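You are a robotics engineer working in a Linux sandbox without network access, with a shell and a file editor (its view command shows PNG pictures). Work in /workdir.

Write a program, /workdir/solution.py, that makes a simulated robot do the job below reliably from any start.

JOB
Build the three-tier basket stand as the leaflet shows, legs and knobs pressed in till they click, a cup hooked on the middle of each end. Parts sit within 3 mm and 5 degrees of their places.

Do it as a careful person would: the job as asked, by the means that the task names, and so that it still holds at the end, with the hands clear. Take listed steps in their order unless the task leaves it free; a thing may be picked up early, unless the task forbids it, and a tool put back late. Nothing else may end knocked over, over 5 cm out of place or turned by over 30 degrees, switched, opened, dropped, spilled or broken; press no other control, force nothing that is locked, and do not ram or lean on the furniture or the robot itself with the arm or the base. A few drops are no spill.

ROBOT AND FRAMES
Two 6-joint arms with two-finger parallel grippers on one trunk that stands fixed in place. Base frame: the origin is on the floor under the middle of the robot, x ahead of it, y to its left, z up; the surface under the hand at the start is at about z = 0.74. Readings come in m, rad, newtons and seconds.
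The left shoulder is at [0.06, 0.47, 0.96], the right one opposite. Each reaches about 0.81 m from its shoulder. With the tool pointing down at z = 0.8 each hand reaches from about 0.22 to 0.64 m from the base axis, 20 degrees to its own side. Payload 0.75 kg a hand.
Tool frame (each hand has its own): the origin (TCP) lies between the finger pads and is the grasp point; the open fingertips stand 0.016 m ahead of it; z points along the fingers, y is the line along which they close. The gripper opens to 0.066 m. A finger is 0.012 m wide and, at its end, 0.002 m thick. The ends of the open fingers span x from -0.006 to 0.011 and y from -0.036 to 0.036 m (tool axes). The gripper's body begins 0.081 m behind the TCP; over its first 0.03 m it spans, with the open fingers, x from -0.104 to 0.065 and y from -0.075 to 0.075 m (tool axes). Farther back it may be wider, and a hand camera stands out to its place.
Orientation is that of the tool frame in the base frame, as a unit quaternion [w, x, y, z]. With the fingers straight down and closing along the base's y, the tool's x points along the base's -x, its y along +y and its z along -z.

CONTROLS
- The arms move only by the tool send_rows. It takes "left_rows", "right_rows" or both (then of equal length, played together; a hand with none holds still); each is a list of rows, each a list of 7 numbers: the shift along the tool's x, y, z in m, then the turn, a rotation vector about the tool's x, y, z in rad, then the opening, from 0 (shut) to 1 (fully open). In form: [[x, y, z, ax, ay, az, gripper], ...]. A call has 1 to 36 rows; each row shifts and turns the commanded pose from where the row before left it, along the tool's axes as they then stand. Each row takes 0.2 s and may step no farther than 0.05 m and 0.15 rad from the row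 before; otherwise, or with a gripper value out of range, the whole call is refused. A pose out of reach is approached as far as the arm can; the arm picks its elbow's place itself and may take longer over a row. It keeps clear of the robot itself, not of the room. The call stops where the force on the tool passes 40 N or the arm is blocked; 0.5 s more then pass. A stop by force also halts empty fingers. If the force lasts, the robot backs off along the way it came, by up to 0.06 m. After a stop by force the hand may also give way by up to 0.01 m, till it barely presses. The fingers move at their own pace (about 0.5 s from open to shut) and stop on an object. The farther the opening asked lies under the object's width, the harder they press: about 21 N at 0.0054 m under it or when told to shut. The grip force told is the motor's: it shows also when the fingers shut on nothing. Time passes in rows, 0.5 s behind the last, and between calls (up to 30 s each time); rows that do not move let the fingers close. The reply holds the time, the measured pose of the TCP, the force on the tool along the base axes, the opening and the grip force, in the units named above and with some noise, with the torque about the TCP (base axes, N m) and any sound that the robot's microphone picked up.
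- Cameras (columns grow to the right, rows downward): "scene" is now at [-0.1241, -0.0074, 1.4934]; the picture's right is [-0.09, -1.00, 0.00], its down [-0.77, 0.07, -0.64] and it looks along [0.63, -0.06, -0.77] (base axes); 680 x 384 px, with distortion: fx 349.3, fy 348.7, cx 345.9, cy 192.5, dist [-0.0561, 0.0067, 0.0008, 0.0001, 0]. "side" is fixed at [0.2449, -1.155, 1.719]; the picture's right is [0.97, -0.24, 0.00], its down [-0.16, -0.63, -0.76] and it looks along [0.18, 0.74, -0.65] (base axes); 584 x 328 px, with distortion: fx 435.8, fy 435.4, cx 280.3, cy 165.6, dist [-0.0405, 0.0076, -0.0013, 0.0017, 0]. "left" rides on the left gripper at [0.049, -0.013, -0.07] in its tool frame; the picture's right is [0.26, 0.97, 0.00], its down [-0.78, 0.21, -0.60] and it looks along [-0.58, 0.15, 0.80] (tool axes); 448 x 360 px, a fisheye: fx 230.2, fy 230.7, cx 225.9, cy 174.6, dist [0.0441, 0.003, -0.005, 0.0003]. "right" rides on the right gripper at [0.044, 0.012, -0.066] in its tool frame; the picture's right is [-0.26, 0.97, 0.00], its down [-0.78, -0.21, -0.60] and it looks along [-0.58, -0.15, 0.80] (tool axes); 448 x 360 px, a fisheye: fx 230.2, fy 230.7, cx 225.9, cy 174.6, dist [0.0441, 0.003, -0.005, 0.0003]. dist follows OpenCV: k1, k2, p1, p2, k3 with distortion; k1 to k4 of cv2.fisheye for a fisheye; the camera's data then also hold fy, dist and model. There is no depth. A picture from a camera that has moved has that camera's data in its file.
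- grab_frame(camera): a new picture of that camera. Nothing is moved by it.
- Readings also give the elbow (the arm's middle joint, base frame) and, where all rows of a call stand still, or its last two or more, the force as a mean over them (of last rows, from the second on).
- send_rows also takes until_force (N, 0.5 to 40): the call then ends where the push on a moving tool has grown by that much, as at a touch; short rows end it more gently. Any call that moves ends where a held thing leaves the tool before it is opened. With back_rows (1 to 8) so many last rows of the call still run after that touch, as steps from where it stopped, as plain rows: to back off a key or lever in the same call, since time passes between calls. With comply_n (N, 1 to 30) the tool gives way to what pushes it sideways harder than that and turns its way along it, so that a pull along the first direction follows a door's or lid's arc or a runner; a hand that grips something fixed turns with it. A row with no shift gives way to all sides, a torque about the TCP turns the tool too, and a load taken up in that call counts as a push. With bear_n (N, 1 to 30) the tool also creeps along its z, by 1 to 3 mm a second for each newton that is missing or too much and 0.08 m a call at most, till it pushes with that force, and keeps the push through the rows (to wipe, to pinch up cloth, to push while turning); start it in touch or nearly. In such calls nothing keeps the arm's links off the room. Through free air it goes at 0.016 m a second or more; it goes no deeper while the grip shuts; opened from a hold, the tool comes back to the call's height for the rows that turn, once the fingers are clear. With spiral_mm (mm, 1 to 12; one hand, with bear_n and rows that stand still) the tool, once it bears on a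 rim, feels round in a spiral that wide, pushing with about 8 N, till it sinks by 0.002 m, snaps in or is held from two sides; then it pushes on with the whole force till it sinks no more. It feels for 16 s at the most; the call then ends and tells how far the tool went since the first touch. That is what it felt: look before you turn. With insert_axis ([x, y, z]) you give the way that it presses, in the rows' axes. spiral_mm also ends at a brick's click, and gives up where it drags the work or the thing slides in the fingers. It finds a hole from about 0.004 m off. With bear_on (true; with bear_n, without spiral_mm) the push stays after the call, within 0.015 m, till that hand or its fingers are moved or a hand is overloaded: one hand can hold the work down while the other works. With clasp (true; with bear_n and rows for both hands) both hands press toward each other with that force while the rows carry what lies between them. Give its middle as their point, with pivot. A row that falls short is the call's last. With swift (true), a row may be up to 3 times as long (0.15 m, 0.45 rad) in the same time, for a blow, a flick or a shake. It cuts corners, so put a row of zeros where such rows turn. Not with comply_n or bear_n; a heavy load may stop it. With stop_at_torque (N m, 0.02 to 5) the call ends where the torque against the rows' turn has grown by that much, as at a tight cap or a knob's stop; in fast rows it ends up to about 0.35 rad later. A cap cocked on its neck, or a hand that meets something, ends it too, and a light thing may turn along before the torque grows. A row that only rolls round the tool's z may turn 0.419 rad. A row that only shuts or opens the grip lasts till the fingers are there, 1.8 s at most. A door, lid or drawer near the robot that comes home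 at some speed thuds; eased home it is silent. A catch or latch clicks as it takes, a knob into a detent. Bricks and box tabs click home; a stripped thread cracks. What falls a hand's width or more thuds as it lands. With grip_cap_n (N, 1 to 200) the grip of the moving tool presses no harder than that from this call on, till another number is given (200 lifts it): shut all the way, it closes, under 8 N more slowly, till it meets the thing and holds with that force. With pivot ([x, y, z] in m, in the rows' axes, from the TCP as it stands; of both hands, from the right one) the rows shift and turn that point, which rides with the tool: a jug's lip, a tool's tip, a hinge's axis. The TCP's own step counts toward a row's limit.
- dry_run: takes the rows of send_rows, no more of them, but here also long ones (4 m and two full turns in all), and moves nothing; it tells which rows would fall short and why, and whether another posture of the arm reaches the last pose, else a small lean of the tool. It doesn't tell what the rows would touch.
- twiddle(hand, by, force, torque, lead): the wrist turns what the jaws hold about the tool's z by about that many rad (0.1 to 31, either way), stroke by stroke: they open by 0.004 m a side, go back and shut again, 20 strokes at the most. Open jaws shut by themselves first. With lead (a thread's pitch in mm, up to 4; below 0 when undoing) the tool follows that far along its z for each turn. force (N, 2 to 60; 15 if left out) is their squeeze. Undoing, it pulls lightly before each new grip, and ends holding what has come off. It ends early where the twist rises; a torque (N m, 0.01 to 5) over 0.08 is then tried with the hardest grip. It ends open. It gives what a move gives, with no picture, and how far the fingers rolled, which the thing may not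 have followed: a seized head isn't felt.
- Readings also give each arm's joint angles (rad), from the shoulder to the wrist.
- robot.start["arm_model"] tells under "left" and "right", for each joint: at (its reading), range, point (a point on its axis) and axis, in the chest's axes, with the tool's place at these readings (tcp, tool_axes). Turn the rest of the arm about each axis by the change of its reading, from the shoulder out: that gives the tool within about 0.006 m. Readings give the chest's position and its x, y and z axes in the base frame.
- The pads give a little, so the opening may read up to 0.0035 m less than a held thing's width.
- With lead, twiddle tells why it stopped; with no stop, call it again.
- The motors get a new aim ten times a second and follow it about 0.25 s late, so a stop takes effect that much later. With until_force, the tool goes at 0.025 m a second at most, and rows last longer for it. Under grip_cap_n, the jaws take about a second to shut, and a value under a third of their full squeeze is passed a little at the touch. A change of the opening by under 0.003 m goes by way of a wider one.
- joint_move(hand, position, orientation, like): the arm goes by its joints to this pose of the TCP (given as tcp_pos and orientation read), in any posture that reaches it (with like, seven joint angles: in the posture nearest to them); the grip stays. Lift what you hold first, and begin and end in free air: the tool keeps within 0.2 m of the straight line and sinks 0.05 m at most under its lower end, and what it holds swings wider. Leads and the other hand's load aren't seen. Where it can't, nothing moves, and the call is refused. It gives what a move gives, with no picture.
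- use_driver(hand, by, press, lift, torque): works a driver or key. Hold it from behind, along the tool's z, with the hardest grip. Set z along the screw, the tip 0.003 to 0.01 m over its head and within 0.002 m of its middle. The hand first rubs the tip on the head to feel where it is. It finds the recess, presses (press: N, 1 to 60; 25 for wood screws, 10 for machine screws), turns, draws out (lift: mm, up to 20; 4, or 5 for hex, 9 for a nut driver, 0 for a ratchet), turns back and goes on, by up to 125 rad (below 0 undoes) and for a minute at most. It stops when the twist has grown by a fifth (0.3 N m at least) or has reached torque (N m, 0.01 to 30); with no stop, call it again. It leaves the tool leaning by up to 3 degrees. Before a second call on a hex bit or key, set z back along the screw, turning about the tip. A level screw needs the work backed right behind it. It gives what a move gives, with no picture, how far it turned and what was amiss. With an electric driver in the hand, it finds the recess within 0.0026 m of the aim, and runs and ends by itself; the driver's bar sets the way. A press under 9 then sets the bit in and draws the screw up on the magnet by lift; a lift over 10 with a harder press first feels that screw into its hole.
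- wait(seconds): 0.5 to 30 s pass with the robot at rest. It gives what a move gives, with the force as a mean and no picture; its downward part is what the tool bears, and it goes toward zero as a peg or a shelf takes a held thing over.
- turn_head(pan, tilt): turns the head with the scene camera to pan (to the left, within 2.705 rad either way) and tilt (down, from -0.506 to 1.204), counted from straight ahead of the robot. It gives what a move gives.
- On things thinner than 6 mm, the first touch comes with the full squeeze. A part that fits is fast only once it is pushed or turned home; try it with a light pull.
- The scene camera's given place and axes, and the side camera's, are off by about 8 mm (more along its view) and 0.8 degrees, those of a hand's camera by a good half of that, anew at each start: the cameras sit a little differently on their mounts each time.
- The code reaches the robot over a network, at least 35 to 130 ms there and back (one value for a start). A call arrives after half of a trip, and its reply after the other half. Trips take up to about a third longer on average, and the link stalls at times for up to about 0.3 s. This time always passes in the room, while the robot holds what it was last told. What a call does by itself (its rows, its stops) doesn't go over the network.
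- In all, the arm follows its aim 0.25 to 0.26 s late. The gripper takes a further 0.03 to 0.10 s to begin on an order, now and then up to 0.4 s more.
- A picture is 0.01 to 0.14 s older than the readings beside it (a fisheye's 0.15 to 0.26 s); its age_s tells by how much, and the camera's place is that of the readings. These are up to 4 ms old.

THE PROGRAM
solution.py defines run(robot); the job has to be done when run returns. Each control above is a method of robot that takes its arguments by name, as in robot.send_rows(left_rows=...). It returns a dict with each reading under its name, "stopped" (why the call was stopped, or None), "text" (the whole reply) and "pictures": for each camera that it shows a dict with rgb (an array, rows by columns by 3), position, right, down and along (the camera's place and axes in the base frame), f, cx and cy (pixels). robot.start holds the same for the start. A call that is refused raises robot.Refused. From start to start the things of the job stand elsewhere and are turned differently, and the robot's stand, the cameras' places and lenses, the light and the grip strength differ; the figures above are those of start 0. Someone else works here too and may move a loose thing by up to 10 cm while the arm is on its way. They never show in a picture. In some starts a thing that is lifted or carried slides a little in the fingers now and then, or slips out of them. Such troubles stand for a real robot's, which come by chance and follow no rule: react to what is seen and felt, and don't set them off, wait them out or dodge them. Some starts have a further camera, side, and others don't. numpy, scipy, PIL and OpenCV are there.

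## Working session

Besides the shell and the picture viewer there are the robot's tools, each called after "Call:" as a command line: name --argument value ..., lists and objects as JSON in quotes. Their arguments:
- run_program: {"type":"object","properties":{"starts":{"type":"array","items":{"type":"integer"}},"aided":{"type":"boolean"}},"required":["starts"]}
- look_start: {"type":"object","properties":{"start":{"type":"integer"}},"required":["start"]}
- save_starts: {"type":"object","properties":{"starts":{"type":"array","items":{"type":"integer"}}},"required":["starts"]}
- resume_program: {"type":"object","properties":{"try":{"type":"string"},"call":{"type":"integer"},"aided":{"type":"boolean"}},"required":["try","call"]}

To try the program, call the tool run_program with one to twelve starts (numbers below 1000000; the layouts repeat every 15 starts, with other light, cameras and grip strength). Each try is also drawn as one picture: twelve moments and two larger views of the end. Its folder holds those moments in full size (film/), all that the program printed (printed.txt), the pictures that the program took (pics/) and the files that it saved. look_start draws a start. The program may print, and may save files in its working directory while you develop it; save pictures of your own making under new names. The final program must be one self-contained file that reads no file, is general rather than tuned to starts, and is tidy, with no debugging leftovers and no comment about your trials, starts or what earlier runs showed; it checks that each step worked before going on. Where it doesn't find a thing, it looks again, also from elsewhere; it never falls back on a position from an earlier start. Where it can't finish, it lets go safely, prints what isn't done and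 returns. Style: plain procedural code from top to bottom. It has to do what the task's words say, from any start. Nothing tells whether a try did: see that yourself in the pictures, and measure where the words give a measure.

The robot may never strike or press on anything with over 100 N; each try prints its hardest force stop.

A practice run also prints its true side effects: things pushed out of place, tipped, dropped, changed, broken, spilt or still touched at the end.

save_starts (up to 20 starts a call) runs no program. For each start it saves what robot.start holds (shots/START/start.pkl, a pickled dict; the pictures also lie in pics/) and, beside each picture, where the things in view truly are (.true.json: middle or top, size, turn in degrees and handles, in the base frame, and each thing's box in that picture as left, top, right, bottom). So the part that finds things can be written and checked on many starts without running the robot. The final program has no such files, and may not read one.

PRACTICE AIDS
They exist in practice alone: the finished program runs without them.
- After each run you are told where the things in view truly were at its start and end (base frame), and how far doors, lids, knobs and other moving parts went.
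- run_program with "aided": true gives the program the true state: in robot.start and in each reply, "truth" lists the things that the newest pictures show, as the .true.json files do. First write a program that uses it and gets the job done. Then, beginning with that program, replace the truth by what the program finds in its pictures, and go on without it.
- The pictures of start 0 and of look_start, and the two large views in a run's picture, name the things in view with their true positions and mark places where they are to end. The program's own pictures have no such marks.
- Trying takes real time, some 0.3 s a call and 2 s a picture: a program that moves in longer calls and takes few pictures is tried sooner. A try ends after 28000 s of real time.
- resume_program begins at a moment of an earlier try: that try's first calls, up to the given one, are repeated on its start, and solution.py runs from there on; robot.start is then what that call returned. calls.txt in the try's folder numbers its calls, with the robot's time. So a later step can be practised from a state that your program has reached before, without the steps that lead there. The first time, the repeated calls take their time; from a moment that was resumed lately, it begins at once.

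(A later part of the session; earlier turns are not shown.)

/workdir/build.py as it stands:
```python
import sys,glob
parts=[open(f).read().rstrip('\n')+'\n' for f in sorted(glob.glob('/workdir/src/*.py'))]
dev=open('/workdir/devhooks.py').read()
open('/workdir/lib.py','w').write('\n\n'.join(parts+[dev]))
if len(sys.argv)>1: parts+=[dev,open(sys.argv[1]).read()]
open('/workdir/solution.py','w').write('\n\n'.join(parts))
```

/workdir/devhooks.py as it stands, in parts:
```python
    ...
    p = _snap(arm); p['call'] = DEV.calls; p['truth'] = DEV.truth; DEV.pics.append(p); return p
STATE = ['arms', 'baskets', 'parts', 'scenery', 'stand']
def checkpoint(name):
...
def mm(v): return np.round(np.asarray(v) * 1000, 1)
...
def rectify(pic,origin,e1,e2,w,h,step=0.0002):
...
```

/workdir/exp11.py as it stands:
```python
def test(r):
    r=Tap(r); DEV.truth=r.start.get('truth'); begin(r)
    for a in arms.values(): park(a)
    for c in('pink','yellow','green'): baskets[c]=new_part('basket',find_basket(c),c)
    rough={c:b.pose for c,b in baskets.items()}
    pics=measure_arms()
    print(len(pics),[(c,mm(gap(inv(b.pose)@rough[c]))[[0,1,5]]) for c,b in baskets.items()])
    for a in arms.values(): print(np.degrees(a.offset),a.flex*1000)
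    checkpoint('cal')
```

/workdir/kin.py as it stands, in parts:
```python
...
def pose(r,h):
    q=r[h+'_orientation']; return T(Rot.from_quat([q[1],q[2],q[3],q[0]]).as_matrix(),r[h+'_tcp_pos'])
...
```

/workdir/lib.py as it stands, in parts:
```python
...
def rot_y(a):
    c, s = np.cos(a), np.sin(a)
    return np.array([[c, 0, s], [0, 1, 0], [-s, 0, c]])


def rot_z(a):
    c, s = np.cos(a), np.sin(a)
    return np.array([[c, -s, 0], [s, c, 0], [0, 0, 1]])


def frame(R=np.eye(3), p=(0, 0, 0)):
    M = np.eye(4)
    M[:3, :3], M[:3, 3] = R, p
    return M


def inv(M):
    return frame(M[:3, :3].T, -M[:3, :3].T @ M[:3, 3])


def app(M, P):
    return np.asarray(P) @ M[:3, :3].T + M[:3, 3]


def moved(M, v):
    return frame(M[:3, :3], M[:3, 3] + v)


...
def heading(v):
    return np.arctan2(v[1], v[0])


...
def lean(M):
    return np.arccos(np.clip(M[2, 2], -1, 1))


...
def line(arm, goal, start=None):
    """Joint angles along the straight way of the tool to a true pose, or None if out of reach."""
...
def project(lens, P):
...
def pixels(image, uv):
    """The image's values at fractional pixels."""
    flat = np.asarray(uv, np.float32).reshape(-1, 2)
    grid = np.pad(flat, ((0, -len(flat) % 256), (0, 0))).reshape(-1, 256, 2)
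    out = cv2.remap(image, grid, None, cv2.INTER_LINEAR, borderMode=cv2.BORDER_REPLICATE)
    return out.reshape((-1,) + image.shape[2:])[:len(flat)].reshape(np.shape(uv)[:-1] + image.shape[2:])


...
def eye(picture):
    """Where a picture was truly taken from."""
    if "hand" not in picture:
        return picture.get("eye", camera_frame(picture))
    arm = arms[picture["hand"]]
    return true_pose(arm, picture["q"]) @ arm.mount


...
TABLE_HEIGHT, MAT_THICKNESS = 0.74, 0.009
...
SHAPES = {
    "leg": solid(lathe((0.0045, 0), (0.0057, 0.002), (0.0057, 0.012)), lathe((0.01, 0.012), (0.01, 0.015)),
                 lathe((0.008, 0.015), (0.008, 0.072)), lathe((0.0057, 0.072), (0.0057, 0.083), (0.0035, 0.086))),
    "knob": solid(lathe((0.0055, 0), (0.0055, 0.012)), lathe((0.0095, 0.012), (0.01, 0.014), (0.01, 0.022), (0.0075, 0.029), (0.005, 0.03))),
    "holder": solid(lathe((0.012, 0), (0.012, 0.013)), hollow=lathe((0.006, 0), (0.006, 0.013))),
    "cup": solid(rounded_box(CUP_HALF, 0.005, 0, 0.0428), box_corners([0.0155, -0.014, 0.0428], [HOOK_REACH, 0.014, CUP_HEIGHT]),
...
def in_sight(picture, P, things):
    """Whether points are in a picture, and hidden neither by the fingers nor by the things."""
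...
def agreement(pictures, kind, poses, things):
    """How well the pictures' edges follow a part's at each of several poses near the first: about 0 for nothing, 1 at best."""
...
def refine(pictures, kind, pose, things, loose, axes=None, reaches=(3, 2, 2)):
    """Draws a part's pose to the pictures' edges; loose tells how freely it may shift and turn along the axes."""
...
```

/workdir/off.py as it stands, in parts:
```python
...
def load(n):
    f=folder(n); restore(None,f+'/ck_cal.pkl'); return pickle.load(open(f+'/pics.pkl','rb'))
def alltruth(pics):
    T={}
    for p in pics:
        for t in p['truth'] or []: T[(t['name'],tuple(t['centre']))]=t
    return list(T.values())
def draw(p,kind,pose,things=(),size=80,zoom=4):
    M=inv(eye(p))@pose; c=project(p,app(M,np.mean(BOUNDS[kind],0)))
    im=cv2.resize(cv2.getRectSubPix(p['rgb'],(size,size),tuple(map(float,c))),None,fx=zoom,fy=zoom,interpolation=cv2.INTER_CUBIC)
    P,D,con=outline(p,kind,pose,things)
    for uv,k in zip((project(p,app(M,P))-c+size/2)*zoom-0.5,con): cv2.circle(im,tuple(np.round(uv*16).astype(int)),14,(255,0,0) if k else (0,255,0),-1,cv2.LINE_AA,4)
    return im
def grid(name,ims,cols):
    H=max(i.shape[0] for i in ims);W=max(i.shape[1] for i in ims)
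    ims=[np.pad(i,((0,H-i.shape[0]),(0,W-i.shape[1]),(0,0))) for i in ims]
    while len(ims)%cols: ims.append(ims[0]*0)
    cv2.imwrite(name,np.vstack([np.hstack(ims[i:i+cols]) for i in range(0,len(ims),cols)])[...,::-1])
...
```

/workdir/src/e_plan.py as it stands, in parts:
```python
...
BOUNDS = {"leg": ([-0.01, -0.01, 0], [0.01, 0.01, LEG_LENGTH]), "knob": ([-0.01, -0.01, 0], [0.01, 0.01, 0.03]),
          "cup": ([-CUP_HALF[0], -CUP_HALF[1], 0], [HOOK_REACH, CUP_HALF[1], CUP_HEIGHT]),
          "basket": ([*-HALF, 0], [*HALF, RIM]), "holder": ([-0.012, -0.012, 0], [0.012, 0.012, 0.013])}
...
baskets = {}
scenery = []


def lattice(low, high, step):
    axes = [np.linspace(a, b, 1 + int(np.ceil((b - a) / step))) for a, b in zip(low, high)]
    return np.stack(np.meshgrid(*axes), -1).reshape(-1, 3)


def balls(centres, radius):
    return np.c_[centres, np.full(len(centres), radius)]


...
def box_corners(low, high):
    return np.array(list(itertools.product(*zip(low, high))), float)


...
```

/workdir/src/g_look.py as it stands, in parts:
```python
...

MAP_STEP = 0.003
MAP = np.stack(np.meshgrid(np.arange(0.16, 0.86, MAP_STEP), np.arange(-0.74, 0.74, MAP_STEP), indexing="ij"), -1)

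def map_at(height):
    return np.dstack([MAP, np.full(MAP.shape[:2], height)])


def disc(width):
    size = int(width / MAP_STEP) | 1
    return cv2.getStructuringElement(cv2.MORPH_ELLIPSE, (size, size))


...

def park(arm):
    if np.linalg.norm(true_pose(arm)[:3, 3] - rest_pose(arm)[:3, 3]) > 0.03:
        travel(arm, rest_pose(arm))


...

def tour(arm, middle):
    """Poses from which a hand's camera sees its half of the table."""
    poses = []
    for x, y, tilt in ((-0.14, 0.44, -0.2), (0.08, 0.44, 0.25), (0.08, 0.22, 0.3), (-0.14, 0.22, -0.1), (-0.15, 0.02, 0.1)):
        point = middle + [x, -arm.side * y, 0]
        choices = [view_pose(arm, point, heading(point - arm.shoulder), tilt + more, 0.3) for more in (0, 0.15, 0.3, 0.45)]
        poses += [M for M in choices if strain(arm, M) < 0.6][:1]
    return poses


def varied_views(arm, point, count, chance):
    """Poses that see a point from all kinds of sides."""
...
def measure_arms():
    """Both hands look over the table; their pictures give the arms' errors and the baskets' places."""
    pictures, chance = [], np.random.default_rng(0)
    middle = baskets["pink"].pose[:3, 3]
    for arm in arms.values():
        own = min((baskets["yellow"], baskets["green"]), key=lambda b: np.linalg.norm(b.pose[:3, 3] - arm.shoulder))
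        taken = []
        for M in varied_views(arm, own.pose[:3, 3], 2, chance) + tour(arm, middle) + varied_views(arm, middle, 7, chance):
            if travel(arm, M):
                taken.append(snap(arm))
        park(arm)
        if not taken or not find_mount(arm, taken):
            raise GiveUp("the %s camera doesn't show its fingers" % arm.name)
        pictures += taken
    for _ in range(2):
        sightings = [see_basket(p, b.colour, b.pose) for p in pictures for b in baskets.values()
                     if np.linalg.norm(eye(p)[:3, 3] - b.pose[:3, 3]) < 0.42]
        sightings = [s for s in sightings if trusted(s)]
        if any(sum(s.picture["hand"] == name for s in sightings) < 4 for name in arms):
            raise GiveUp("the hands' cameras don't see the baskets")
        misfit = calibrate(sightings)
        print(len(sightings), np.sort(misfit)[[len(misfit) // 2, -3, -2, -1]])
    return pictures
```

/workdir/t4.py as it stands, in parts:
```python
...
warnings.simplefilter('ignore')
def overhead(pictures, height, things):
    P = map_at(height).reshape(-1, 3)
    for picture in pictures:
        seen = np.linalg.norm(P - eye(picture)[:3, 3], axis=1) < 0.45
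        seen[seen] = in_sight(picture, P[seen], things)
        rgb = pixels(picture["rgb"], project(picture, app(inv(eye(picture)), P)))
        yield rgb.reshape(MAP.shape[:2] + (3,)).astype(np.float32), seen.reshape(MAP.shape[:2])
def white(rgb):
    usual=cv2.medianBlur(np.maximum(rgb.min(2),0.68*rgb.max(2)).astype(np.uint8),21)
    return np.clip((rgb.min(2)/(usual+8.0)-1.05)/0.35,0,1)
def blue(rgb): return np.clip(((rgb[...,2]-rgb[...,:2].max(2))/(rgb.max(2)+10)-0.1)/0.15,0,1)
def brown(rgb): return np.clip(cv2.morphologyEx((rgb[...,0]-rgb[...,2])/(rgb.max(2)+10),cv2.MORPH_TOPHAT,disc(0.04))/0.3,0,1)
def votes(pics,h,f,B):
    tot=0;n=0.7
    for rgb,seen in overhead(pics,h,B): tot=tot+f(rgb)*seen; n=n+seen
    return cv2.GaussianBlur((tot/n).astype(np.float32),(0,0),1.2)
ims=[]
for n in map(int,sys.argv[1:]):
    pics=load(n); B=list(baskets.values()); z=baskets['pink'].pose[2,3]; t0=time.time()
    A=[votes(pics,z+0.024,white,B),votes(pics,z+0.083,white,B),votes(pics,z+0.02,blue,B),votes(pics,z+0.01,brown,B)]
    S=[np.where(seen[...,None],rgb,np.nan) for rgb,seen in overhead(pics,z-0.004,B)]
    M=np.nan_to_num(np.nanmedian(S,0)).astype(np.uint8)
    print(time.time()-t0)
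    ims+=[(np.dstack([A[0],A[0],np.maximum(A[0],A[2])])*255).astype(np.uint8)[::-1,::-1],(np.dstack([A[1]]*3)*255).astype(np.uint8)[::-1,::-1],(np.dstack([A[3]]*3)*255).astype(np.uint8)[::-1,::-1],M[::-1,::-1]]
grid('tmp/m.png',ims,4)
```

View /workdir/tmp/m.png

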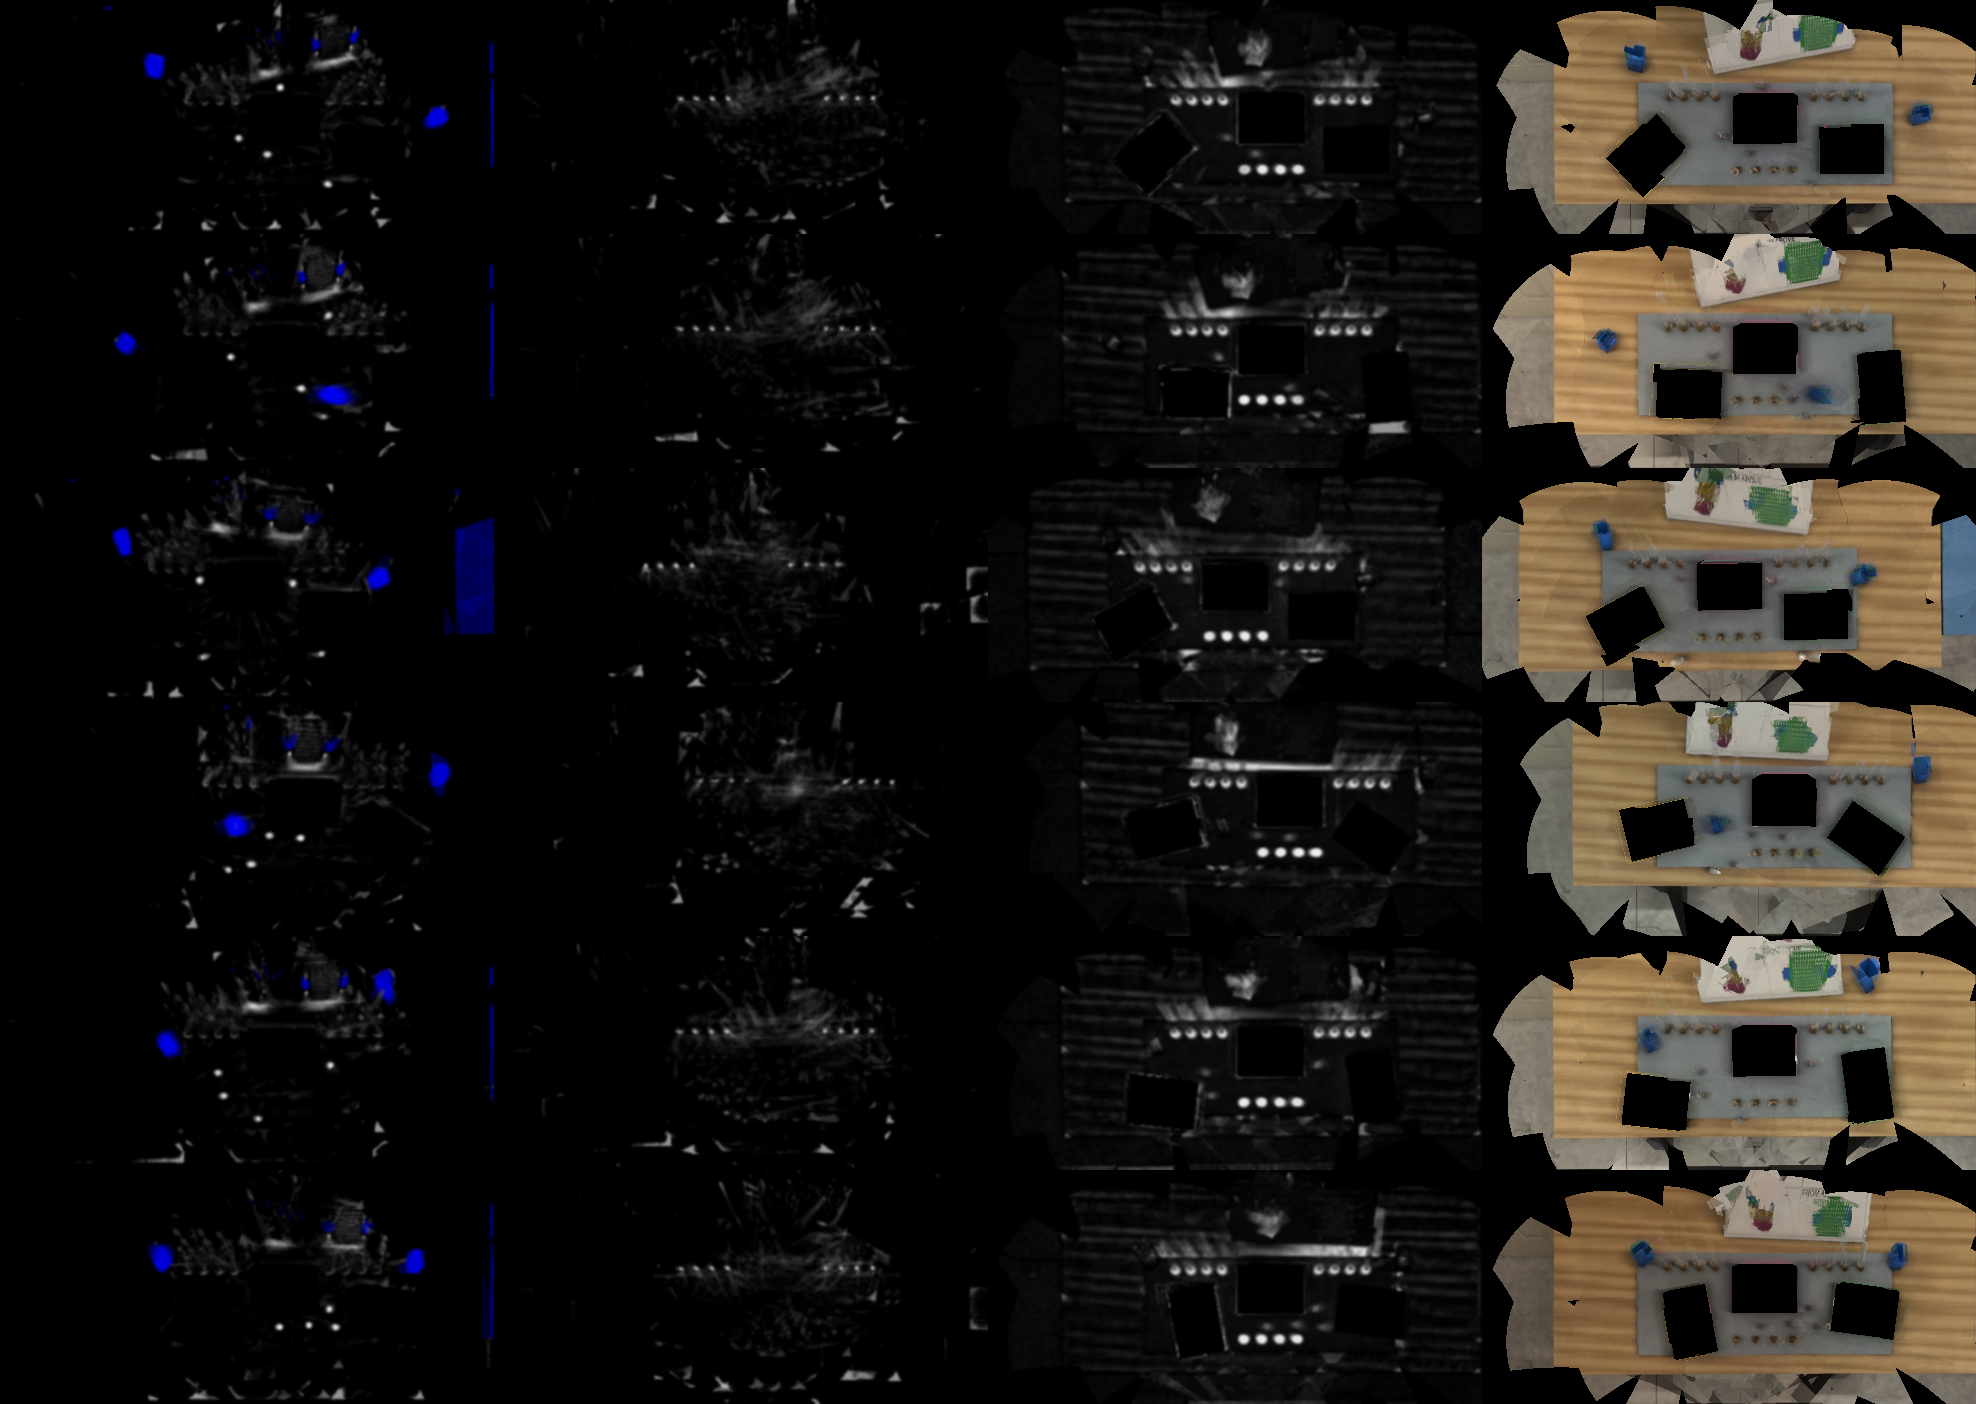

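```bash
cd /workdir && python3 - <<'E'
s=open('/workdir/src/g_look.py').read()
s=s.replace('''def park(arm):''','''def overhead(pictures, height, things):
    """Each picture laid on a level plane, and where it sees that plane."""
    P = map_at(height).reshape(-1, 3)
    for picture in pictures:
        seen = np.linalg.norm(P - eye(picture)[:3, 3], axis=1) < 0.45
        seen[seen] = in_sight(picture, P[seen], things)
        rgb = pixels(picture["rgb"], project(picture, app(inv(eye(picture)), P)))
        yield rgb.reshape(MAP.shape[:2] + (3,)).astype(np.float32), seen.reshape(MAP.shape[:2])


def warmth(rgb):
    return (rgb[..., 0] - rgb[..., 2]) / (rgb.max(2) + 10)


def filled(points):
    """The part of the map within the convex hull of some points."""
    planes = ConvexHull(points).equations
    return (MAP @ planes[:, :2].T + planes[:, 2]).max(2) < 0


def chart_table(pictures):
    """Finds the table, the mat on it, and the leaflet that stands behind the mat."""
    pink = baskets["pink"].pose
    layers = [np.ma.array(warmth(rgb), mask=~seen) for rgb, seen in overhead(pictures, pink[2, 3] - 0.004, baskets.values())]
    tone = np.ma.median(np.ma.stack(layers), 0)
    wood = cv2.morphologyEx((tone > 0.34).filled(False).astype(np.uint8), cv2.MORPH_OPEN, disc(0.04))
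    table = filled(MAP[wood > 0])
    plain = (abs(tone) < 0.22).filled(False) & table
    covered = np.any([filled(app(b.pose, box_corners(*BOUNDS["basket"]) * 1.08)[:, :2]) for b in baskets.values()], 0)
    labels = cv2.connectedComponents(cv2.morphologyEx((plain | covered).astype(np.uint8), cv2.MORPH_OPEN, disc(0.024)))[1]
    mat = labels == labels[map_cell(pink[:2, 3])]
    bench.mat = filled(cv2.boxPoints(cv2.minAreaRect(MAP[mat & plain].astype(np.float32))))
    bench.table, bench.height = table, pink[2, 3] - MAT_THICKNESS
    behind_mat = labels[(labels > 0) & ~mat & (MAP[..., 0] > pink[0, 3]) & (abs(MAP[..., 1] - pink[1, 3]) < 0.3)]
    if len(behind_mat) > 200:
        sheet = MAP[labels == np.bincount(behind_mat).argmax()]
        normals = [np.array([np.cos(a), np.sin(a)]) for a in np.arange(-0.6, 0.6, 0.01)]
        normal = max(normals, key=lambda n: (sheet @ n < np.percentile(sheet @ n, 0.3) + 0.008).sum())
        axes = frame(rot_z(heading(normal)), [*normal * np.percentile(sheet @ normal, 0.3), bench.height])
        depth, along = (sheet @ axes[:2, :2] - axes[:2, 3] @ axes[:2, :2]).T
        ends = along[depth < 0.015].min(), along[depth < 0.015].max()
        bench.leaflet = axes, ends
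        face = lattice([0.012, ends[0], 0.01], [0.012, ends[1], 0.3], 0.012)
        scenery.append(balls(app(axes @ frame(rot_y(LEAFLET_LEAN)), face), 0.014))


def park(arm):''')
s=s.replace('''def disc(width):''','''def map_cell(xy):
    return tuple(np.clip(np.round((xy - MAP[0, 0]) / MAP_STEP).astype(int), 0, np.subtract(MAP.shape[:2], 1)).T)


def disc(width):''')
s=s.replace("MAP_STEP = 0.003\n","LEAFLET_LEAN = 0.3\nMAP_STEP = 0.003\n")
open('/workdir/src/g_look.py','w').write(s)
s=open('/workdir/src/e_plan.py').read()
s=s.replace("scenery = []\n","scenery = []\nbench = SimpleNamespace(height=TABLE_HEIGHT, table=None, mat=None)\n")
open('/workdir/src/e_plan.py','w').write(s)
s=open('/workdir/devhooks.py').read()
s=s.replace("'scenery', 'stand']","'scenery', 'bench']")
open('/workdir/devhooks.py','w').write(s)
E
python3 build.py exp11.py
cat > t5.py <<'E'
from off import *
import time
ims=[]
for n in range(15):
    pics=load(n); t0=time.time(); chart_table(pics); axes,ends=bench.leaflet
    m=MAP[bench.mat]-baskets['pink'].pose[:2,3]; t=MAP[bench.table]
    best=[]
    for a in np.arange(0.1,0.9,0.04):
        P=app(axes@frame(rot_y(a)),lattice([0,ends[0],0.02],[0,ends[1],0.2],0.004)); S=[]
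        for p in pics:
            ok=in_sight(p,P,[])&(np.linalg.norm(P-eye(p)[:3,3],axis=1)<0.45); c=pixels(p['rgb'],project(p,app(inv(eye(p)),P))).astype(float); S.append(np.where(ok,np.log(c[:,1]+10)-np.log(c[:,0]+10),np.nan))
        best.append((np.nanmean(np.nanstd(S,0)),a))
    print(n,'mat',mm(m.min(0)),mm(m.max(0)),'table',mm(t.min(0)),mm(t.max(0)),'leaf',mm(axes[:2,3]),np.degrees(heading(axes[:3,0])).round(),mm(ends),mm(ends[1]-ends[0]),'lean %.2f'%min(best)[1],'%.1f'%(time.time()-t0))
    if n<4:
        A=axes@frame(rot_y(min(best)[1]),axes[:3,:3].T@(axes[:3,1]*np.mean(ends))); A[:3,3]+=A[:3,2]*0.17
        p=max(pics,key=lambda p:in_sight(p,app(A,lattice([0,-.2,-.15],[0,.2,.15],0.02)),[]).sum())
        ims.append(rectify(p,A[:3,3],-A[:3,1],A[:3,2],0.24,0.19,0.001))
grid('tmp/m.png',ims,4)
E
python3 t5.py 2>&1 | grep -v -i warn | grep -v 'var = '
```

```text
0 mat [-196.6 -381.7] [121.4 380.3] table [ 250. -737.] [838. 520.] leaf [622.1 119.6] 11.0 [-505.1 -205.7] 299.5 lean 0.50 1.3
1 mat [-211.6 -378.6] [112.4 380.4] table [ 250. -737.] [799. 523.] leaf [668.4  40.2] 3.0 [-418.7 -127.1] 291.6 lean 0.50 1.1
2 mat [-219.3 -381.9] [116.7 377.1] table [ 262. -737.] [820. 520.] leaf [634.3 122. ] 11.0 [-465.   -39.7] 425.4 lean 0.50 1.3
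3 mat [-202.8 -382.2] [118.2 379.8] table [ 250. -692.] [826. 571.] leaf [661.1 -53. ] -5.0 [-260.9  163.6] 424.5 lean 0.50 1.3
4 mat [-208.5 -380.3] [118.5 381.7] table [ 208. -737.] [778. 472.] leaf [599.5  72.3] 7.0 [-351.4   80.6] 432.0 lean 0.50 1.3
5 mat [-194.6 -383.8] [120.4 381.2] table [ 256. -635.] [823. 625.] leaf [678.6 -81.8] -7.0 [-153.7  272.3] 426.1 lean 0.50 1.4
6 mat [-197.4 -381.2] [141.6 383.8] table [ 202. -695.] [778. 565.] leaf [611.8 -55.2] -5.0 [-180.2  130. ] 310.2 lean 0.50 1.2
7 mat [-195.  -384.4] [120.  380.6] table [ 250. -644.] [826. 619.] leaf [662.3 -33.1] -3.0 [-103.3  200. ] 303.4 lean 0.50 1.2
8 mat [-193.7 -381.7] [121.3 380.3] table [ 208. -737.] [775. 475.] leaf [634.4 -19. ] -2.0 [-291.8    8.5] 300.2 lean 0.50 1.2
9 mat [-202.6 -385.7] [124.4 382.3] table [ 307. -737.] [856. 463.] leaf [696.4 -34.8] -3.0 [-260.8  162.7] 423.5 lean 0.50 1.3
10 mat [-212.1 -381.2] [114.9 377.8] table [ 259. -737.] [808. 523.] leaf [662.4  39.8] 3.0 [-382.4   41.7] 424.0 lean 0.50 1.3
11 mat [-201.3 -379.1] [119.7 379.9] table [ 253. -737.] [805. 520.] leaf [634.1 -12.7] -1.0 [-232.2  194. ] 426.2 lean 0.50 1.4
12 mat [-191.3 -380.8] [114.7 378.2] table [ 247. -737.] [808. 523.] leaf [659.  -26.4] -2.0 [-383.6   39.9] 423.5 lean 0.46 1.3
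13 mat [-195.1 -380. ] [116.9 376. ] table [ 202. -689.] [751. 571.] leaf [ 606.3 -116.6] -11.0 [-77.  345.4] 422.4 lean 0.50 1.3
14 mat [-200.2 -388.1] [114.8 379.9] table [ 253. -737.] [829. 523.] leaf [672.7 -26.9] -2.0 [-199.9  220.6] 420.5 lean 0.46 1.3
```

View /workdir/tmp/m.png

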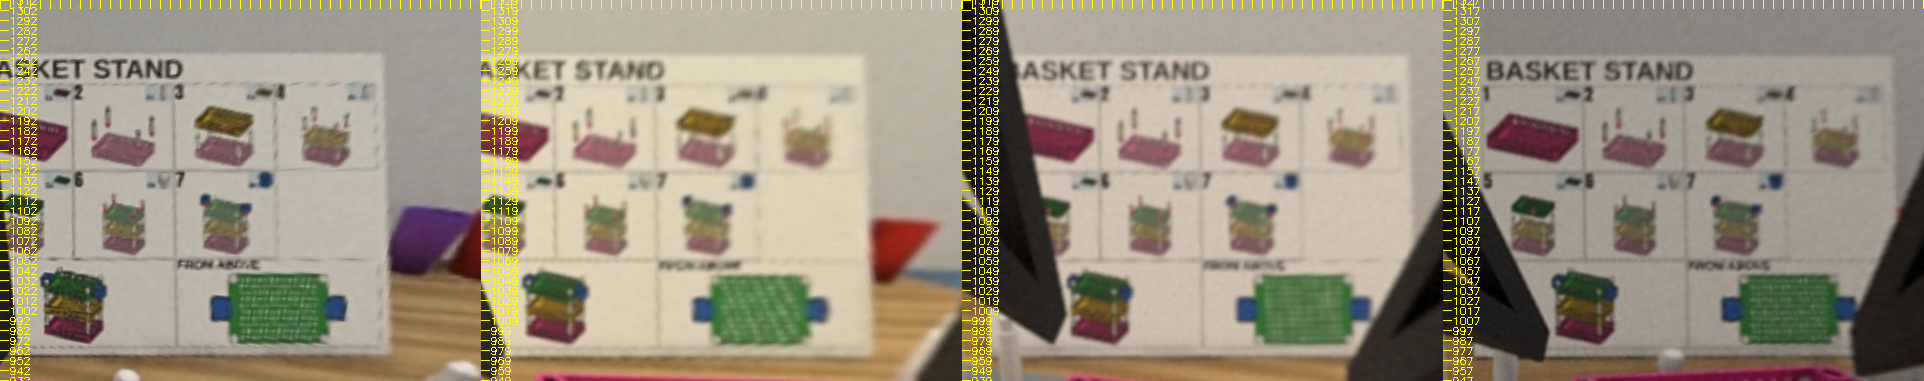

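```bash
cd /workdir && python3 - <<'E'
s=open('/workdir/src/g_look.py').read()
a=s.index('def chart_table'); b=s.index('def park(arm)')
s=s[:a]+'''def opened(mask, width):
    return cv2.morphologyEx(mask.astype(np.uint8), cv2.MORPH_OPEN, disc(width))


def chart_table(pictures):
    """Finds the table, the mat on it, and the leaflet that leans behind the mat."""
    pink = baskets["pink"].pose
    layers = [np.ma.array(warmth(rgb), mask=~seen) for rgb, seen in overhead(pictures, pink[2, 3] - 0.004, baskets.values())]
    tone = np.ma.median(np.ma.stack(layers), 0)
    bench.table = filled(MAP[opened((tone > 0.34).filled(False), 0.04) > 0])
    plain = (abs(tone) < 0.22).filled(False) & bench.table
    covered = np.any([filled(app(b.pose, box_corners(*BOUNDS["basket"]) * 1.08)[:, :2]) for b in baskets.values()], 0)
    labels = cv2.connectedComponents(opened(plain | covered, 0.05))[1]
    mat = (labels == labels[map_cell(pink[:2, 3])]) & plain
    bench.mat = filled(cv2.boxPoints(cv2.minAreaRect(MAP[mat].astype(np.float32))))
    sheet = MAP[opened(plain & ~bench.mat, 0.018) > 0]
    sheet = sheet[(sheet[:, 0] > pink[0, 3] + 0.1) & (abs(sheet[:, 1] - pink[1, 3]) < 0.35)]
    if len(sheet) > 300:
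        lines = [(a, d) for a in np.arange(-0.5, 0.5, 0.02) for d in np.percentile(sheet @ rot_z(a)[:2, 0], 1) + np.arange(-3, 8) * 0.003]

        def merit(line):
            depth = sheet @ rot_z(line[0])[:2, 0] - line[1]
            return (abs(depth - 0.005) < 0.005).sum() - (abs(depth + 0.005) < 0.005).sum()

        angle, distance = max(lines, key=merit)
        depth, along = (sheet @ rot_z(angle)[:2, :2] - [distance, 0]).T
        left, right = np.percentile(along[abs(depth - 0.012) < 0.012], [0.5, 99.5])
        P = lattice([0.012, left, 0], [0.17, right, 0.265], 0.012)
        under = P[:, 0] - 0.012 - P[:, 2] * np.tan(LEAFLET_LEAN)
        P = P[(under > -0.006) & ((under < 0.008) | (np.minimum(P[:, 1] - left, right - P[:, 1]) < 0.001))]
        scenery.append(balls(app(frame(rot_z(angle)) @ frame(p=[distance, 0, pink[2, 3] - MAT_THICKNESS]), P), 0.012))


def ground(xy):
    """The height of the mat or the table at a place."""
    return baskets["pink"].pose[2, 3] - MAT_THICKNESS * ~bench.mat[map_cell(xy[:2])]


def whiteness(rgb):
    usual = cv2.medianBlur(np.maximum(rgb.min(2), 0.68 * rgb.max(2)).astype(np.uint8), 21)
    return (rgb.min(2) / (usual + 8.0) - 1.05) / 0.35


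def blueness(rgb):
    return cv2.morphologyEx((rgb[..., 2] - rgb[..., :2].max(2)) / (rgb.max(2) + 10), cv2.MORPH_TOPHAT, disc(0.1)) / 0.15 - 0.7


def brownness(rgb):
    return cv2.morphologyEx(warmth(rgb), cv2.MORPH_TOPHAT, disc(0.04)) / 0.3


def likely_spots(pictures, look, height, size, things):
    """Places on the table at which most pictures show that look at that height, the likeliest first."""
    total, count = 0, 0.7
    for rgb, seen in overhead(pictures, baskets["pink"].pose[2, 3] + height, things):
        total, count = total + np.clip(look(rgb), 0, 1) * seen, count + seen
    share = (total / count).astype(np.float32)
    votes = cv2.GaussianBlur(share, (0, 0), size / 4 / MAP_STEP) - cv2.GaussianBlur(share, (0, 0), size / MAP_STEP)
    peaks = (votes == cv2.dilate(votes, disc(size + 0.01))) & (votes > 0.05) & bench.table
    return MAP[peaks][np.argsort(-votes[peaks])]


def nearest_views(pictures, point, things, count=6):
    pictures = sorted(pictures, key=lambda p: np.linalg.norm(eye(p)[:3, 3] - point))
    return [p for p in pictures if in_sight(p, point + np.eye(3) * 0.008, things).any()][:count]


def middle(kind, pose):
    return app(pose, np.mean(BOUNDS[kind], 0))


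def resting(kind, R, xy, height):
    """The pose of a part that is turned by R and rests on a level surface, its middle over xy."""
    lowest = (SHAPES[kind].samples[:, 0] @ R[2]).min()
    return frame(R, [*(xy - (R @ np.mean(BOUNDS[kind], 0))[:2]), height - lowest])


def seek(pictures, kind, pose, things, reach=0.007):
    """The agreement and the pose of a part that stands upright about there."""
    poses = [pose] + [moved(pose, step) for step in lattice([-reach, -reach, 0], [reach, reach, 0], 0.0015)]
    pose = refine(pictures, kind, poses[agreement(pictures, kind, poses, things).argmax()], things, [0.003] * 3 + [1e-5] * 3)
    return agreement(pictures, kind, [pose], things)[0], pose


def seek_turned(pictures, kind, poses, things):
    """The agreement and the pose of a part, from the rough poses that it may have."""
    tried = [refine(pictures[:3], kind, pose, things, [0.012, 0.012, 0.005, 0.1, 0.1, 0.3], reaches=(9, 6, 4)) for pose in poses]
    best = sorted(tried, key=lambda pose: -agreement(pictures[:3], kind, [pose], things)[0])[:3]
    best = [refine(pictures, kind, pose, things, [0.006] * 3 + [0.1] * 3, reaches=(5, 3, 3, 2)) for pose in best]
    return max(((agreement(pictures, kind, [pose], things)[0], pose) for pose in best), key=lambda found: found[0])


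'''+s[b:]
s=s.replace("LEAFLET_LEAN = 0.3","LEAFLET_LEAN = 0.47").replace("def tour(arm, middle):","def tour(arm, centre):").replace("point = middle + [x,","point = centre + [x,").replace('''    middle = baskets["pink"].pose[:3, 3]''','''    centre = baskets["pink"].pose[:3, 3]''').replace("tour(arm, middle) + varied_views(arm, middle,","tour(arm, centre) + varied_views(arm, centre,")
open('/workdir/src/g_look.py','w').write(s)
E
python3 build.py exp11.py
cat >> off.py <<'E'
def aligned_truth(pics):
    T=alltruth(pics); a=np.array([b.pose[:2,3] for c,b in baskets.items() if c!='pink']); b=np.array([[t for t in T if c in t['name']][0]['centre'][:2] for c in baskets if c!='pink'])
    W=frame(rot_z(heading(a[1]-a[0])-heading(b[1]-b[0]))); W[:2,3]=a.mean(0)-app(W,np.r_[b.mean(0),0])[:2]; W[2,3]=baskets['pink'].pose[2,3]-0.749
    out=[]
    for t in T:
        k=[k for k in SHAPES if k in t['name']]
        if k: out.append((k[0],app(W,t['centre']),t))
    return out
E
cat > t6.py <<'E'
from off import *
import time,sys
for n in map(int,sys.argv[1:]):
    pics=load(n); t0=time.time(); scenery.clear(); chart_table(pics); B=list(baskets.values()); T=aligned_truth(pics)
    m=MAP[bench.mat]-baskets['pink'].pose[:2,3]; print('==',n,'mat',mm(m.min(0)),mm(m.max(0)),'leaf',np.ptp(scenery[0][:,1]).round(2),len(scenery[0]))
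    for kind,look,h,size,N in(('leg',whiteness,0.083,0.012,20),('knob',whiteness,0.024,0.018,14),('cup',blueness,0.02,0.045,4)):
        t1=time.time(); good=[];bad=[]
        for i,xy in enumerate(likely_spots(pics,look,h,size,B)[:N]):
            pose=resting(kind,np.eye(3),xy,ground(xy)); V=nearest_views(pics,middle(kind,pose),B)
            s,pose=seek(V,kind,pose,B) if kind!='cup' else seek_turned(V,kind,[resting(kind,rot_z(a),xy,ground(xy)) for a in np.arange(10)*np.pi/5],B)
            k,c,t=min([x for x in T if x[0]==kind],key=lambda x:np.linalg.norm(x[1]-middle(kind,pose))); d=middle(kind,pose)-c
            if np.linalg.norm(d)<0.01: good.append('%d:%.2f(%.0f,%.0f)'%(i,s,np.linalg.norm(d[:2])*1000,d[2]*1000)+('' if kind!='cup' else 'yaw%.0f tilt%.0f/%d'%((np.degrees(heading(pose[:3,0]))-t['yaw'])%360-180,np.degrees(lean(pose)),t['tilt'])))
            else: bad.append(s)
        print(kind,len(good),' '.join(good),'| bad',' '.join('%.2f'%b for b in sorted(bad)[-3:]),'%.0fs'%(time.time()-t1))
E
(python3 t6.py 0 1 2 3 4 5 6 7 > tmp/a.txt & python3 t6.py 8 9 10 11 12 13 14 > tmp/b.txt; wait); cat tmp/a.txt tmp/b.txt
```

```text
== 0 mat [-193.6 -381.7] [115.4 380.3] leaf 0.45 1449
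leg 8 0:0.68(1,1) 1:0.65(1,1) 2:0.68(2,3) 3:0.67(0,2) 4:0.68(2,2) 5:0.66(2,3) 6:0.65(0,1) 7:0.65(2,2) | bad 0.13 0.17 0.23 5s
knob 4 0:0.60(1,0) 1:0.79(2,-0) 2:0.64(1,0) 3:0.68(1,1) | bad 0.21 0.22 0.43 3s
cup 2 0:0.80(3,0)yaw1 tilt2/0 1:0.76(2,3)yaw0 tilt1/0 | bad 0.06 0.23 4s
== 1 mat [-211.6 -381.6] [112.4 380.4] leaf 0.43 1420
leg 8 0:0.70(0,2) 1:0.69(1,2) 2:0.69(1,2) 3:0.72(1,2) 4:0.60(1,2) 5:0.67(1,3) 6:0.70(0,3) 7:0.70(1,3) | bad 0.12 0.14 0.32 4s
knob 4 0:0.76(1,0) 1:0.70(1,1) 2:0.48(3,9) 3:0.52(2,5) | bad 0.23 0.26 0.36 3s
cup 2 0:0.80(2,1)yaw1 tilt1/0 1:0.77(1,2)yaw-0 tilt12/10 | bad 0.11 0.18 4s
== 2 mat [-219.3 -387.9] [122.7 383.1] leaf 0.44 1449
leg 8 0:0.65(1,2) 1:0.66(1,1) 2:0.70(1,2) 3:0.71(1,2) 4:0.63(1,1) 5:0.71(1,1) 6:0.58(1,1) 8:0.68(1,1) | bad 0.14 0.14 0.23 5s
knob 4 0:0.78(1,1) 1:0.68(1,1) 2:0.61(1,1) 4:0.34(6,8) | bad 0.08 0.09 0.11 4s
cup 2 0:0.75(1,3)yaw0 tilt3/0 1:0.67(6,0)yaw-179 tilt5/0 | bad 0.14 0.15 4s
== 3 mat [-202.8 -379.2] [112.2 376.8] leaf 0.43 1449
leg 8 0:0.67(1,2) 1:0.69(1,2) 2:0.66(1,2) 3:0.61(1,2) 4:0.66(1,2) 5:0.67(1,2) 6:0.62(2,0) 7:0.61(1,2) | bad 0.11 0.15 0.20 3s
knob 4 0:0.64(0,1) 1:0.63(1,0) 2:0.57(0,1) 3:0.56(1,4) | bad 0.08 0.21 0.21 2s
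cup 2 1:0.77(2,1)yaw-0 tilt3/0 2:0.55(6,2)yaw-179 tilt8/0 | bad 0.12 0.30 4s
== 4 mat [-211.5 -383.3] [118.5 381.7] leaf 0.44 1449
leg 8 0:0.76(1,1) 1:0.76(1,1) 2:0.69(1,2) 3:0.70(1,1) 4:0.74(1,4) 6:0.67(1,3) 8:0.66(1,3) 9:0.65(1,3) | bad 0.08 0.10 0.13 4s
knob 4 0:0.71(1,1) 1:0.73(1,3) 2:0.74(1,1) 3:0.73(1,1) | bad 0.23 0.23 0.47 4s
cup 1 0:0.59(2,0)yaw1 tilt1/0 | bad 0.11 0.16 0.20 3s
== 5 mat [-197.6 -383.8] [120.4 381.2] leaf 0.44 1449
leg 8 0:0.70(2,1) 1:0.65(2,2) 2:0.64(2,1) 3:0.65(2,1) 4:0.70(1,2) 5:0.66(1,2) 6:0.60(1,2) 7:0.52(1,2) | bad 0.18 0.19 0.22 5s
knob 4 0:0.74(2,0) 1:0.60(1,1) 2:0.50(2,3) 3:0.67(2,0) | bad 0.12 0.20 0.21 5s
cup 2 0:0.67(2,-4)yaw1 tilt15/11 1:0.76(3,0)yaw1 tilt17/16 | bad 0.08 0.12 3s
== 6 mat [-197.4 -381.2] [129.6 383.8] leaf 0.44 1449
leg 8 0:0.72(1,2) 1:0.66(1,2) 2:0.68(1,1) 3:0.64(1,2) 4:0.66(1,2) 5:0.69(2,2) 6:0.68(2,2) 7:0.62(1,2) | bad 0.13 0.14 0.31 4s
knob 4 0:0.67(1,2) 1:0.79(1,1) 2:0.46(1,1) 3:0.44(1,1) | bad 0.18 0.21 0.41 3s
cup 2 0:0.76(0,2)yaw-1 tilt2/0 1:0.67(7,1)yaw179 tilt5/0 | bad 0.06 0.08 4s
== 7 mat [-192.  -381.4] [108.  377.6] leaf 0.43 1449
leg 8 0:0.75(1,1) 1:0.70(1,1) 2:0.63(1,1) 3:0.54(2,2) 4:0.62(2,2) 5:0.61(1,1) 6:0.66(2,2) 7:0.68(2,2) | bad 0.12 0.15 0.16 3s
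knob 4 0:0.75(1,1) 1:0.67(1,1) 2:0.69(1,2) 3:0.67(1,2) | bad 0.17 0.24 0.28 2s
cup 1 0:0.79(2,0)yaw-0 tilt2/0 | bad 0.07 0.12 0.35 3s
== 8 mat [-190.7 -381.7] [115.3 374.3] leaf 0.42 1420
leg 8 0:0.69(1,2) 1:0.69(0,2) 2:0.63(1,2) 3:0.68(0,1) 4:0.60(3,1) 5:0.63(1,3) 7:0.68(0,3) 8:0.60(1,2) | bad 0.16 0.16 0.17 5s
knob 4 0:0.72(1,1) 1:0.80(1,1) 2:0.72(1,1) 3:0.71(1,1) | bad 0.25 0.29 0.41 3s
cup 2 0:0.71(1,1)yaw-0 tilt1/0 2:0.47(4,0)yaw6 tilt4/0 | bad 0.19 0.22 4s
== 9 mat [-202.6 -382.7] [115.4 379.3] leaf 0.43 1449
leg 8 0:0.75(1,2) 1:0.69(1,1) 2:0.70(1,1) 3:0.72(1,1) 4:0.61(2,2) 6:0.57(1,2) 12:0.55(1,2) 15:0.56(2,1) | bad 0.16 0.22 0.22 4s
knob 4 0:0.75(1,0) 1:0.63(1,1) 2:0.60(1,1) 3:0.61(1,3) | bad 0.36 0.37 0.41 4s
cup 1 0:0.83(0,3)yaw-0 tilt1/0 | bad 0.11 0.12 0.16 5s
== 10 mat [-212.1 -381.2] [117.9 377.8] leaf 0.43 1449
leg 8 0:0.64(1,2) 1:0.68(0,2) 2:0.67(2,3) 3:0.57(2,2) 4:0.64(3,3) 5:0.61(1,2) 6:0.65(0,2) 9:0.70(2,5) | bad 0.17 0.25 0.25 3s
knob 4 0:0.79(0,1) 1:0.72(2,1) 2:0.77(1,3) 3:0.69(1,2) | bad 0.23 0.40 0.42 3s
cup 2 0:0.76(2,2)yaw-1 tilt3/0 1:0.84(1,6)yaw-0 tilt1/0 | bad 0.15 0.26 4s
== 11 mat [-195.3 -379.1] [119.7 376.9] leaf 0.43 1449
leg 8 0:0.64(1,2) 1:0.64(2,2) 2:0.69(1,2) 3:0.67(2,4) 4:0.58(1,2) 5:0.60(2,3) 7:0.53(1,3) 8:0.60(1,3) | bad 0.15 0.16 0.28 5s
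knob 4 0:0.69(1,2) 1:0.67(1,1) 2:0.60(0,1) 3:0.51(1,1) | bad 0.36 0.43 0.44 4s
cup 1 0:0.77(2,2)yaw-0 tilt14/12 | bad 0.06 0.06 0.15 5s
== 12 mat [-191.3 -380.8] [108.7 378.2] leaf 0.43 1449
leg 8 0:0.65(1,2) 1:0.62(1,1) 2:0.69(1,3) 3:0.71(2,4) 4:0.67(1,2) 5:0.70(1,3) 6:0.69(1,2) 7:0.68(1,1) | bad 0.09 0.11 0.12 5s
knob 4 0:0.75(1,1) 1:0.70(0,1) 2:0.65(0,1) 3:0.53(1,1) | bad 0.10 0.25 0.36 2s
cup 2 1:0.78(1,1)yaw-0 tilt20/18 3:0.65(2,2)yaw-0 tilt0/0 | bad 0.12 0.25 5s
== 13 mat [-195.1 -380. ] [113.9 376. ] leaf 0.44 1449
leg 8 0:0.70(1,2) 1:0.68(1,2) 2:0.69(1,2) 3:0.69(2,1) 4:0.68(1,3) 5:0.68(1,2) 6:0.70(2,3) 7:0.69(1,3) | bad 0.13 0.14 0.30 3s
knob 4 0:0.69(0,1) 1:0.71(0,1) 2:0.59(0,2) 3:0.56(0,2) | bad 0.20 0.21 0.38 2s
cup 1 2:0.70(1,2)yaw1 tilt14/11 | bad 0.12 0.21 0.37 4s
== 14 mat [-194.2 -388.1] [108.8 376.9] leaf 0.42 1420
leg 8 0:0.70(1,1) 1:0.69(1,1) 2:0.64(1,1) 3:0.72(1,2) 4:0.73(1,3) 6:0.67(1,3) 7:0.67(1,3) 9:0.63(1,2) | bad 0.20 0.31 0.32 4s
knob 4 0:0.73(1,1) 1:0.49(2,-0) 2:0.62(1,1) 3:0.58(2,1) | bad 0.26 0.48 0.53 3s
cup 2 0:0.71(4,0)yaw1 tilt1/0 2:0.77(1,3)yaw0 tilt14/11 | bad 0.12 0.22 4s
```

```bash
cd /workdir && cat > t7.py <<'E'
from off import *
ims=[]
for n in (4,7,9,11,13,8,3):
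    pics=load(n); scenery.clear(); chart_table(pics); B=list(baskets.values()); T=aligned_truth(pics)
    S=likely_spots(pics,blueness,0.02,0.045,B)
    for k,c,t in T:
        if k!='cup': continue
        d=np.linalg.norm(S-c[:2],axis=1); V=nearest_views(pics,c,B)
        print(n,t['centre'],d.argmin(),mm(d.min()),len(S),mm([np.linalg.norm(eye(p)[:3,3]-c) for p in V]), bench.table[map_cell(c[:2])])
        if t['centre'][1]<0:
            pose=resting('cup',rot_z(np.radians(t['yaw']+180)),c[:2],ground(c)); ims+=[draw(p,'cup',pose,B,size=90,zoom=2) for p in (V+V)[:5]]
grid('tmp/m.png',ims,10)
E
python3 t7.py
```

```text
4 [0.542, -0.593, 0.762] 0 12.4 31 [289.9 344.2 417.3 606.  647.7 653.8] True
4 [0.517, 0.209, 0.771] 4 17.5 31 [268.7 300.  333.5 367.  381.6 514.5] True
7 [0.476, -0.464, 0.762] 0 7.7 29 [260.2 320.8 334.8 385.3 385.6 556.4] True
7 [0.545, 0.353, 0.771] 1 16.9 29 [271.9 280.3 280.4 296.2 352.6 373.4] True
9 [0.639, -0.572, 0.765] 4 13.8 30 [290.8 332.1 351.6 515.4 521.1 605.8] True
9 [0.483, 0.038, 0.771] 0 1.6 30 [285.5 305.  313.6 324.5 337.  377.7] True
11 [0.541, -0.474, 0.771] 8 24.9 31 [276.1 287.3 327.8 418.  514.8 559.6] True
11 [0.524, 0.29, 0.768] 0 13.2 31 [269.7 271.3 324.7 333.2 371.1 537.4] True
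13 [0.58, -0.388, 0.768] 2 16.0 34 [314.1 333.4 344.2 427.2 439.9 444.5] True
13 [0.334, 0.051, 0.771] 15 16.7 34 [271.9 295.4 302.6 303.6 313.5 319.3] True
8 [0.543, -0.534, 0.771] 2 26.2 25 [290.7 320.4 343.6 553.6 593.7 625.9] True
8 [0.376, 0.295, 0.762] 0 7.5 25 [292.  294.8 355.  590.3 618.4 886.4] True
3 [0.615, -0.459, 0.762] 2 10.1 32 [301.6 324.4 334.8 383.7 553.1 610.7] True
3 [0.675, 0.354, 0.762] 1 12.2 32 [335.3 343.9 398.2 419.9 462.5 591.2] True
```

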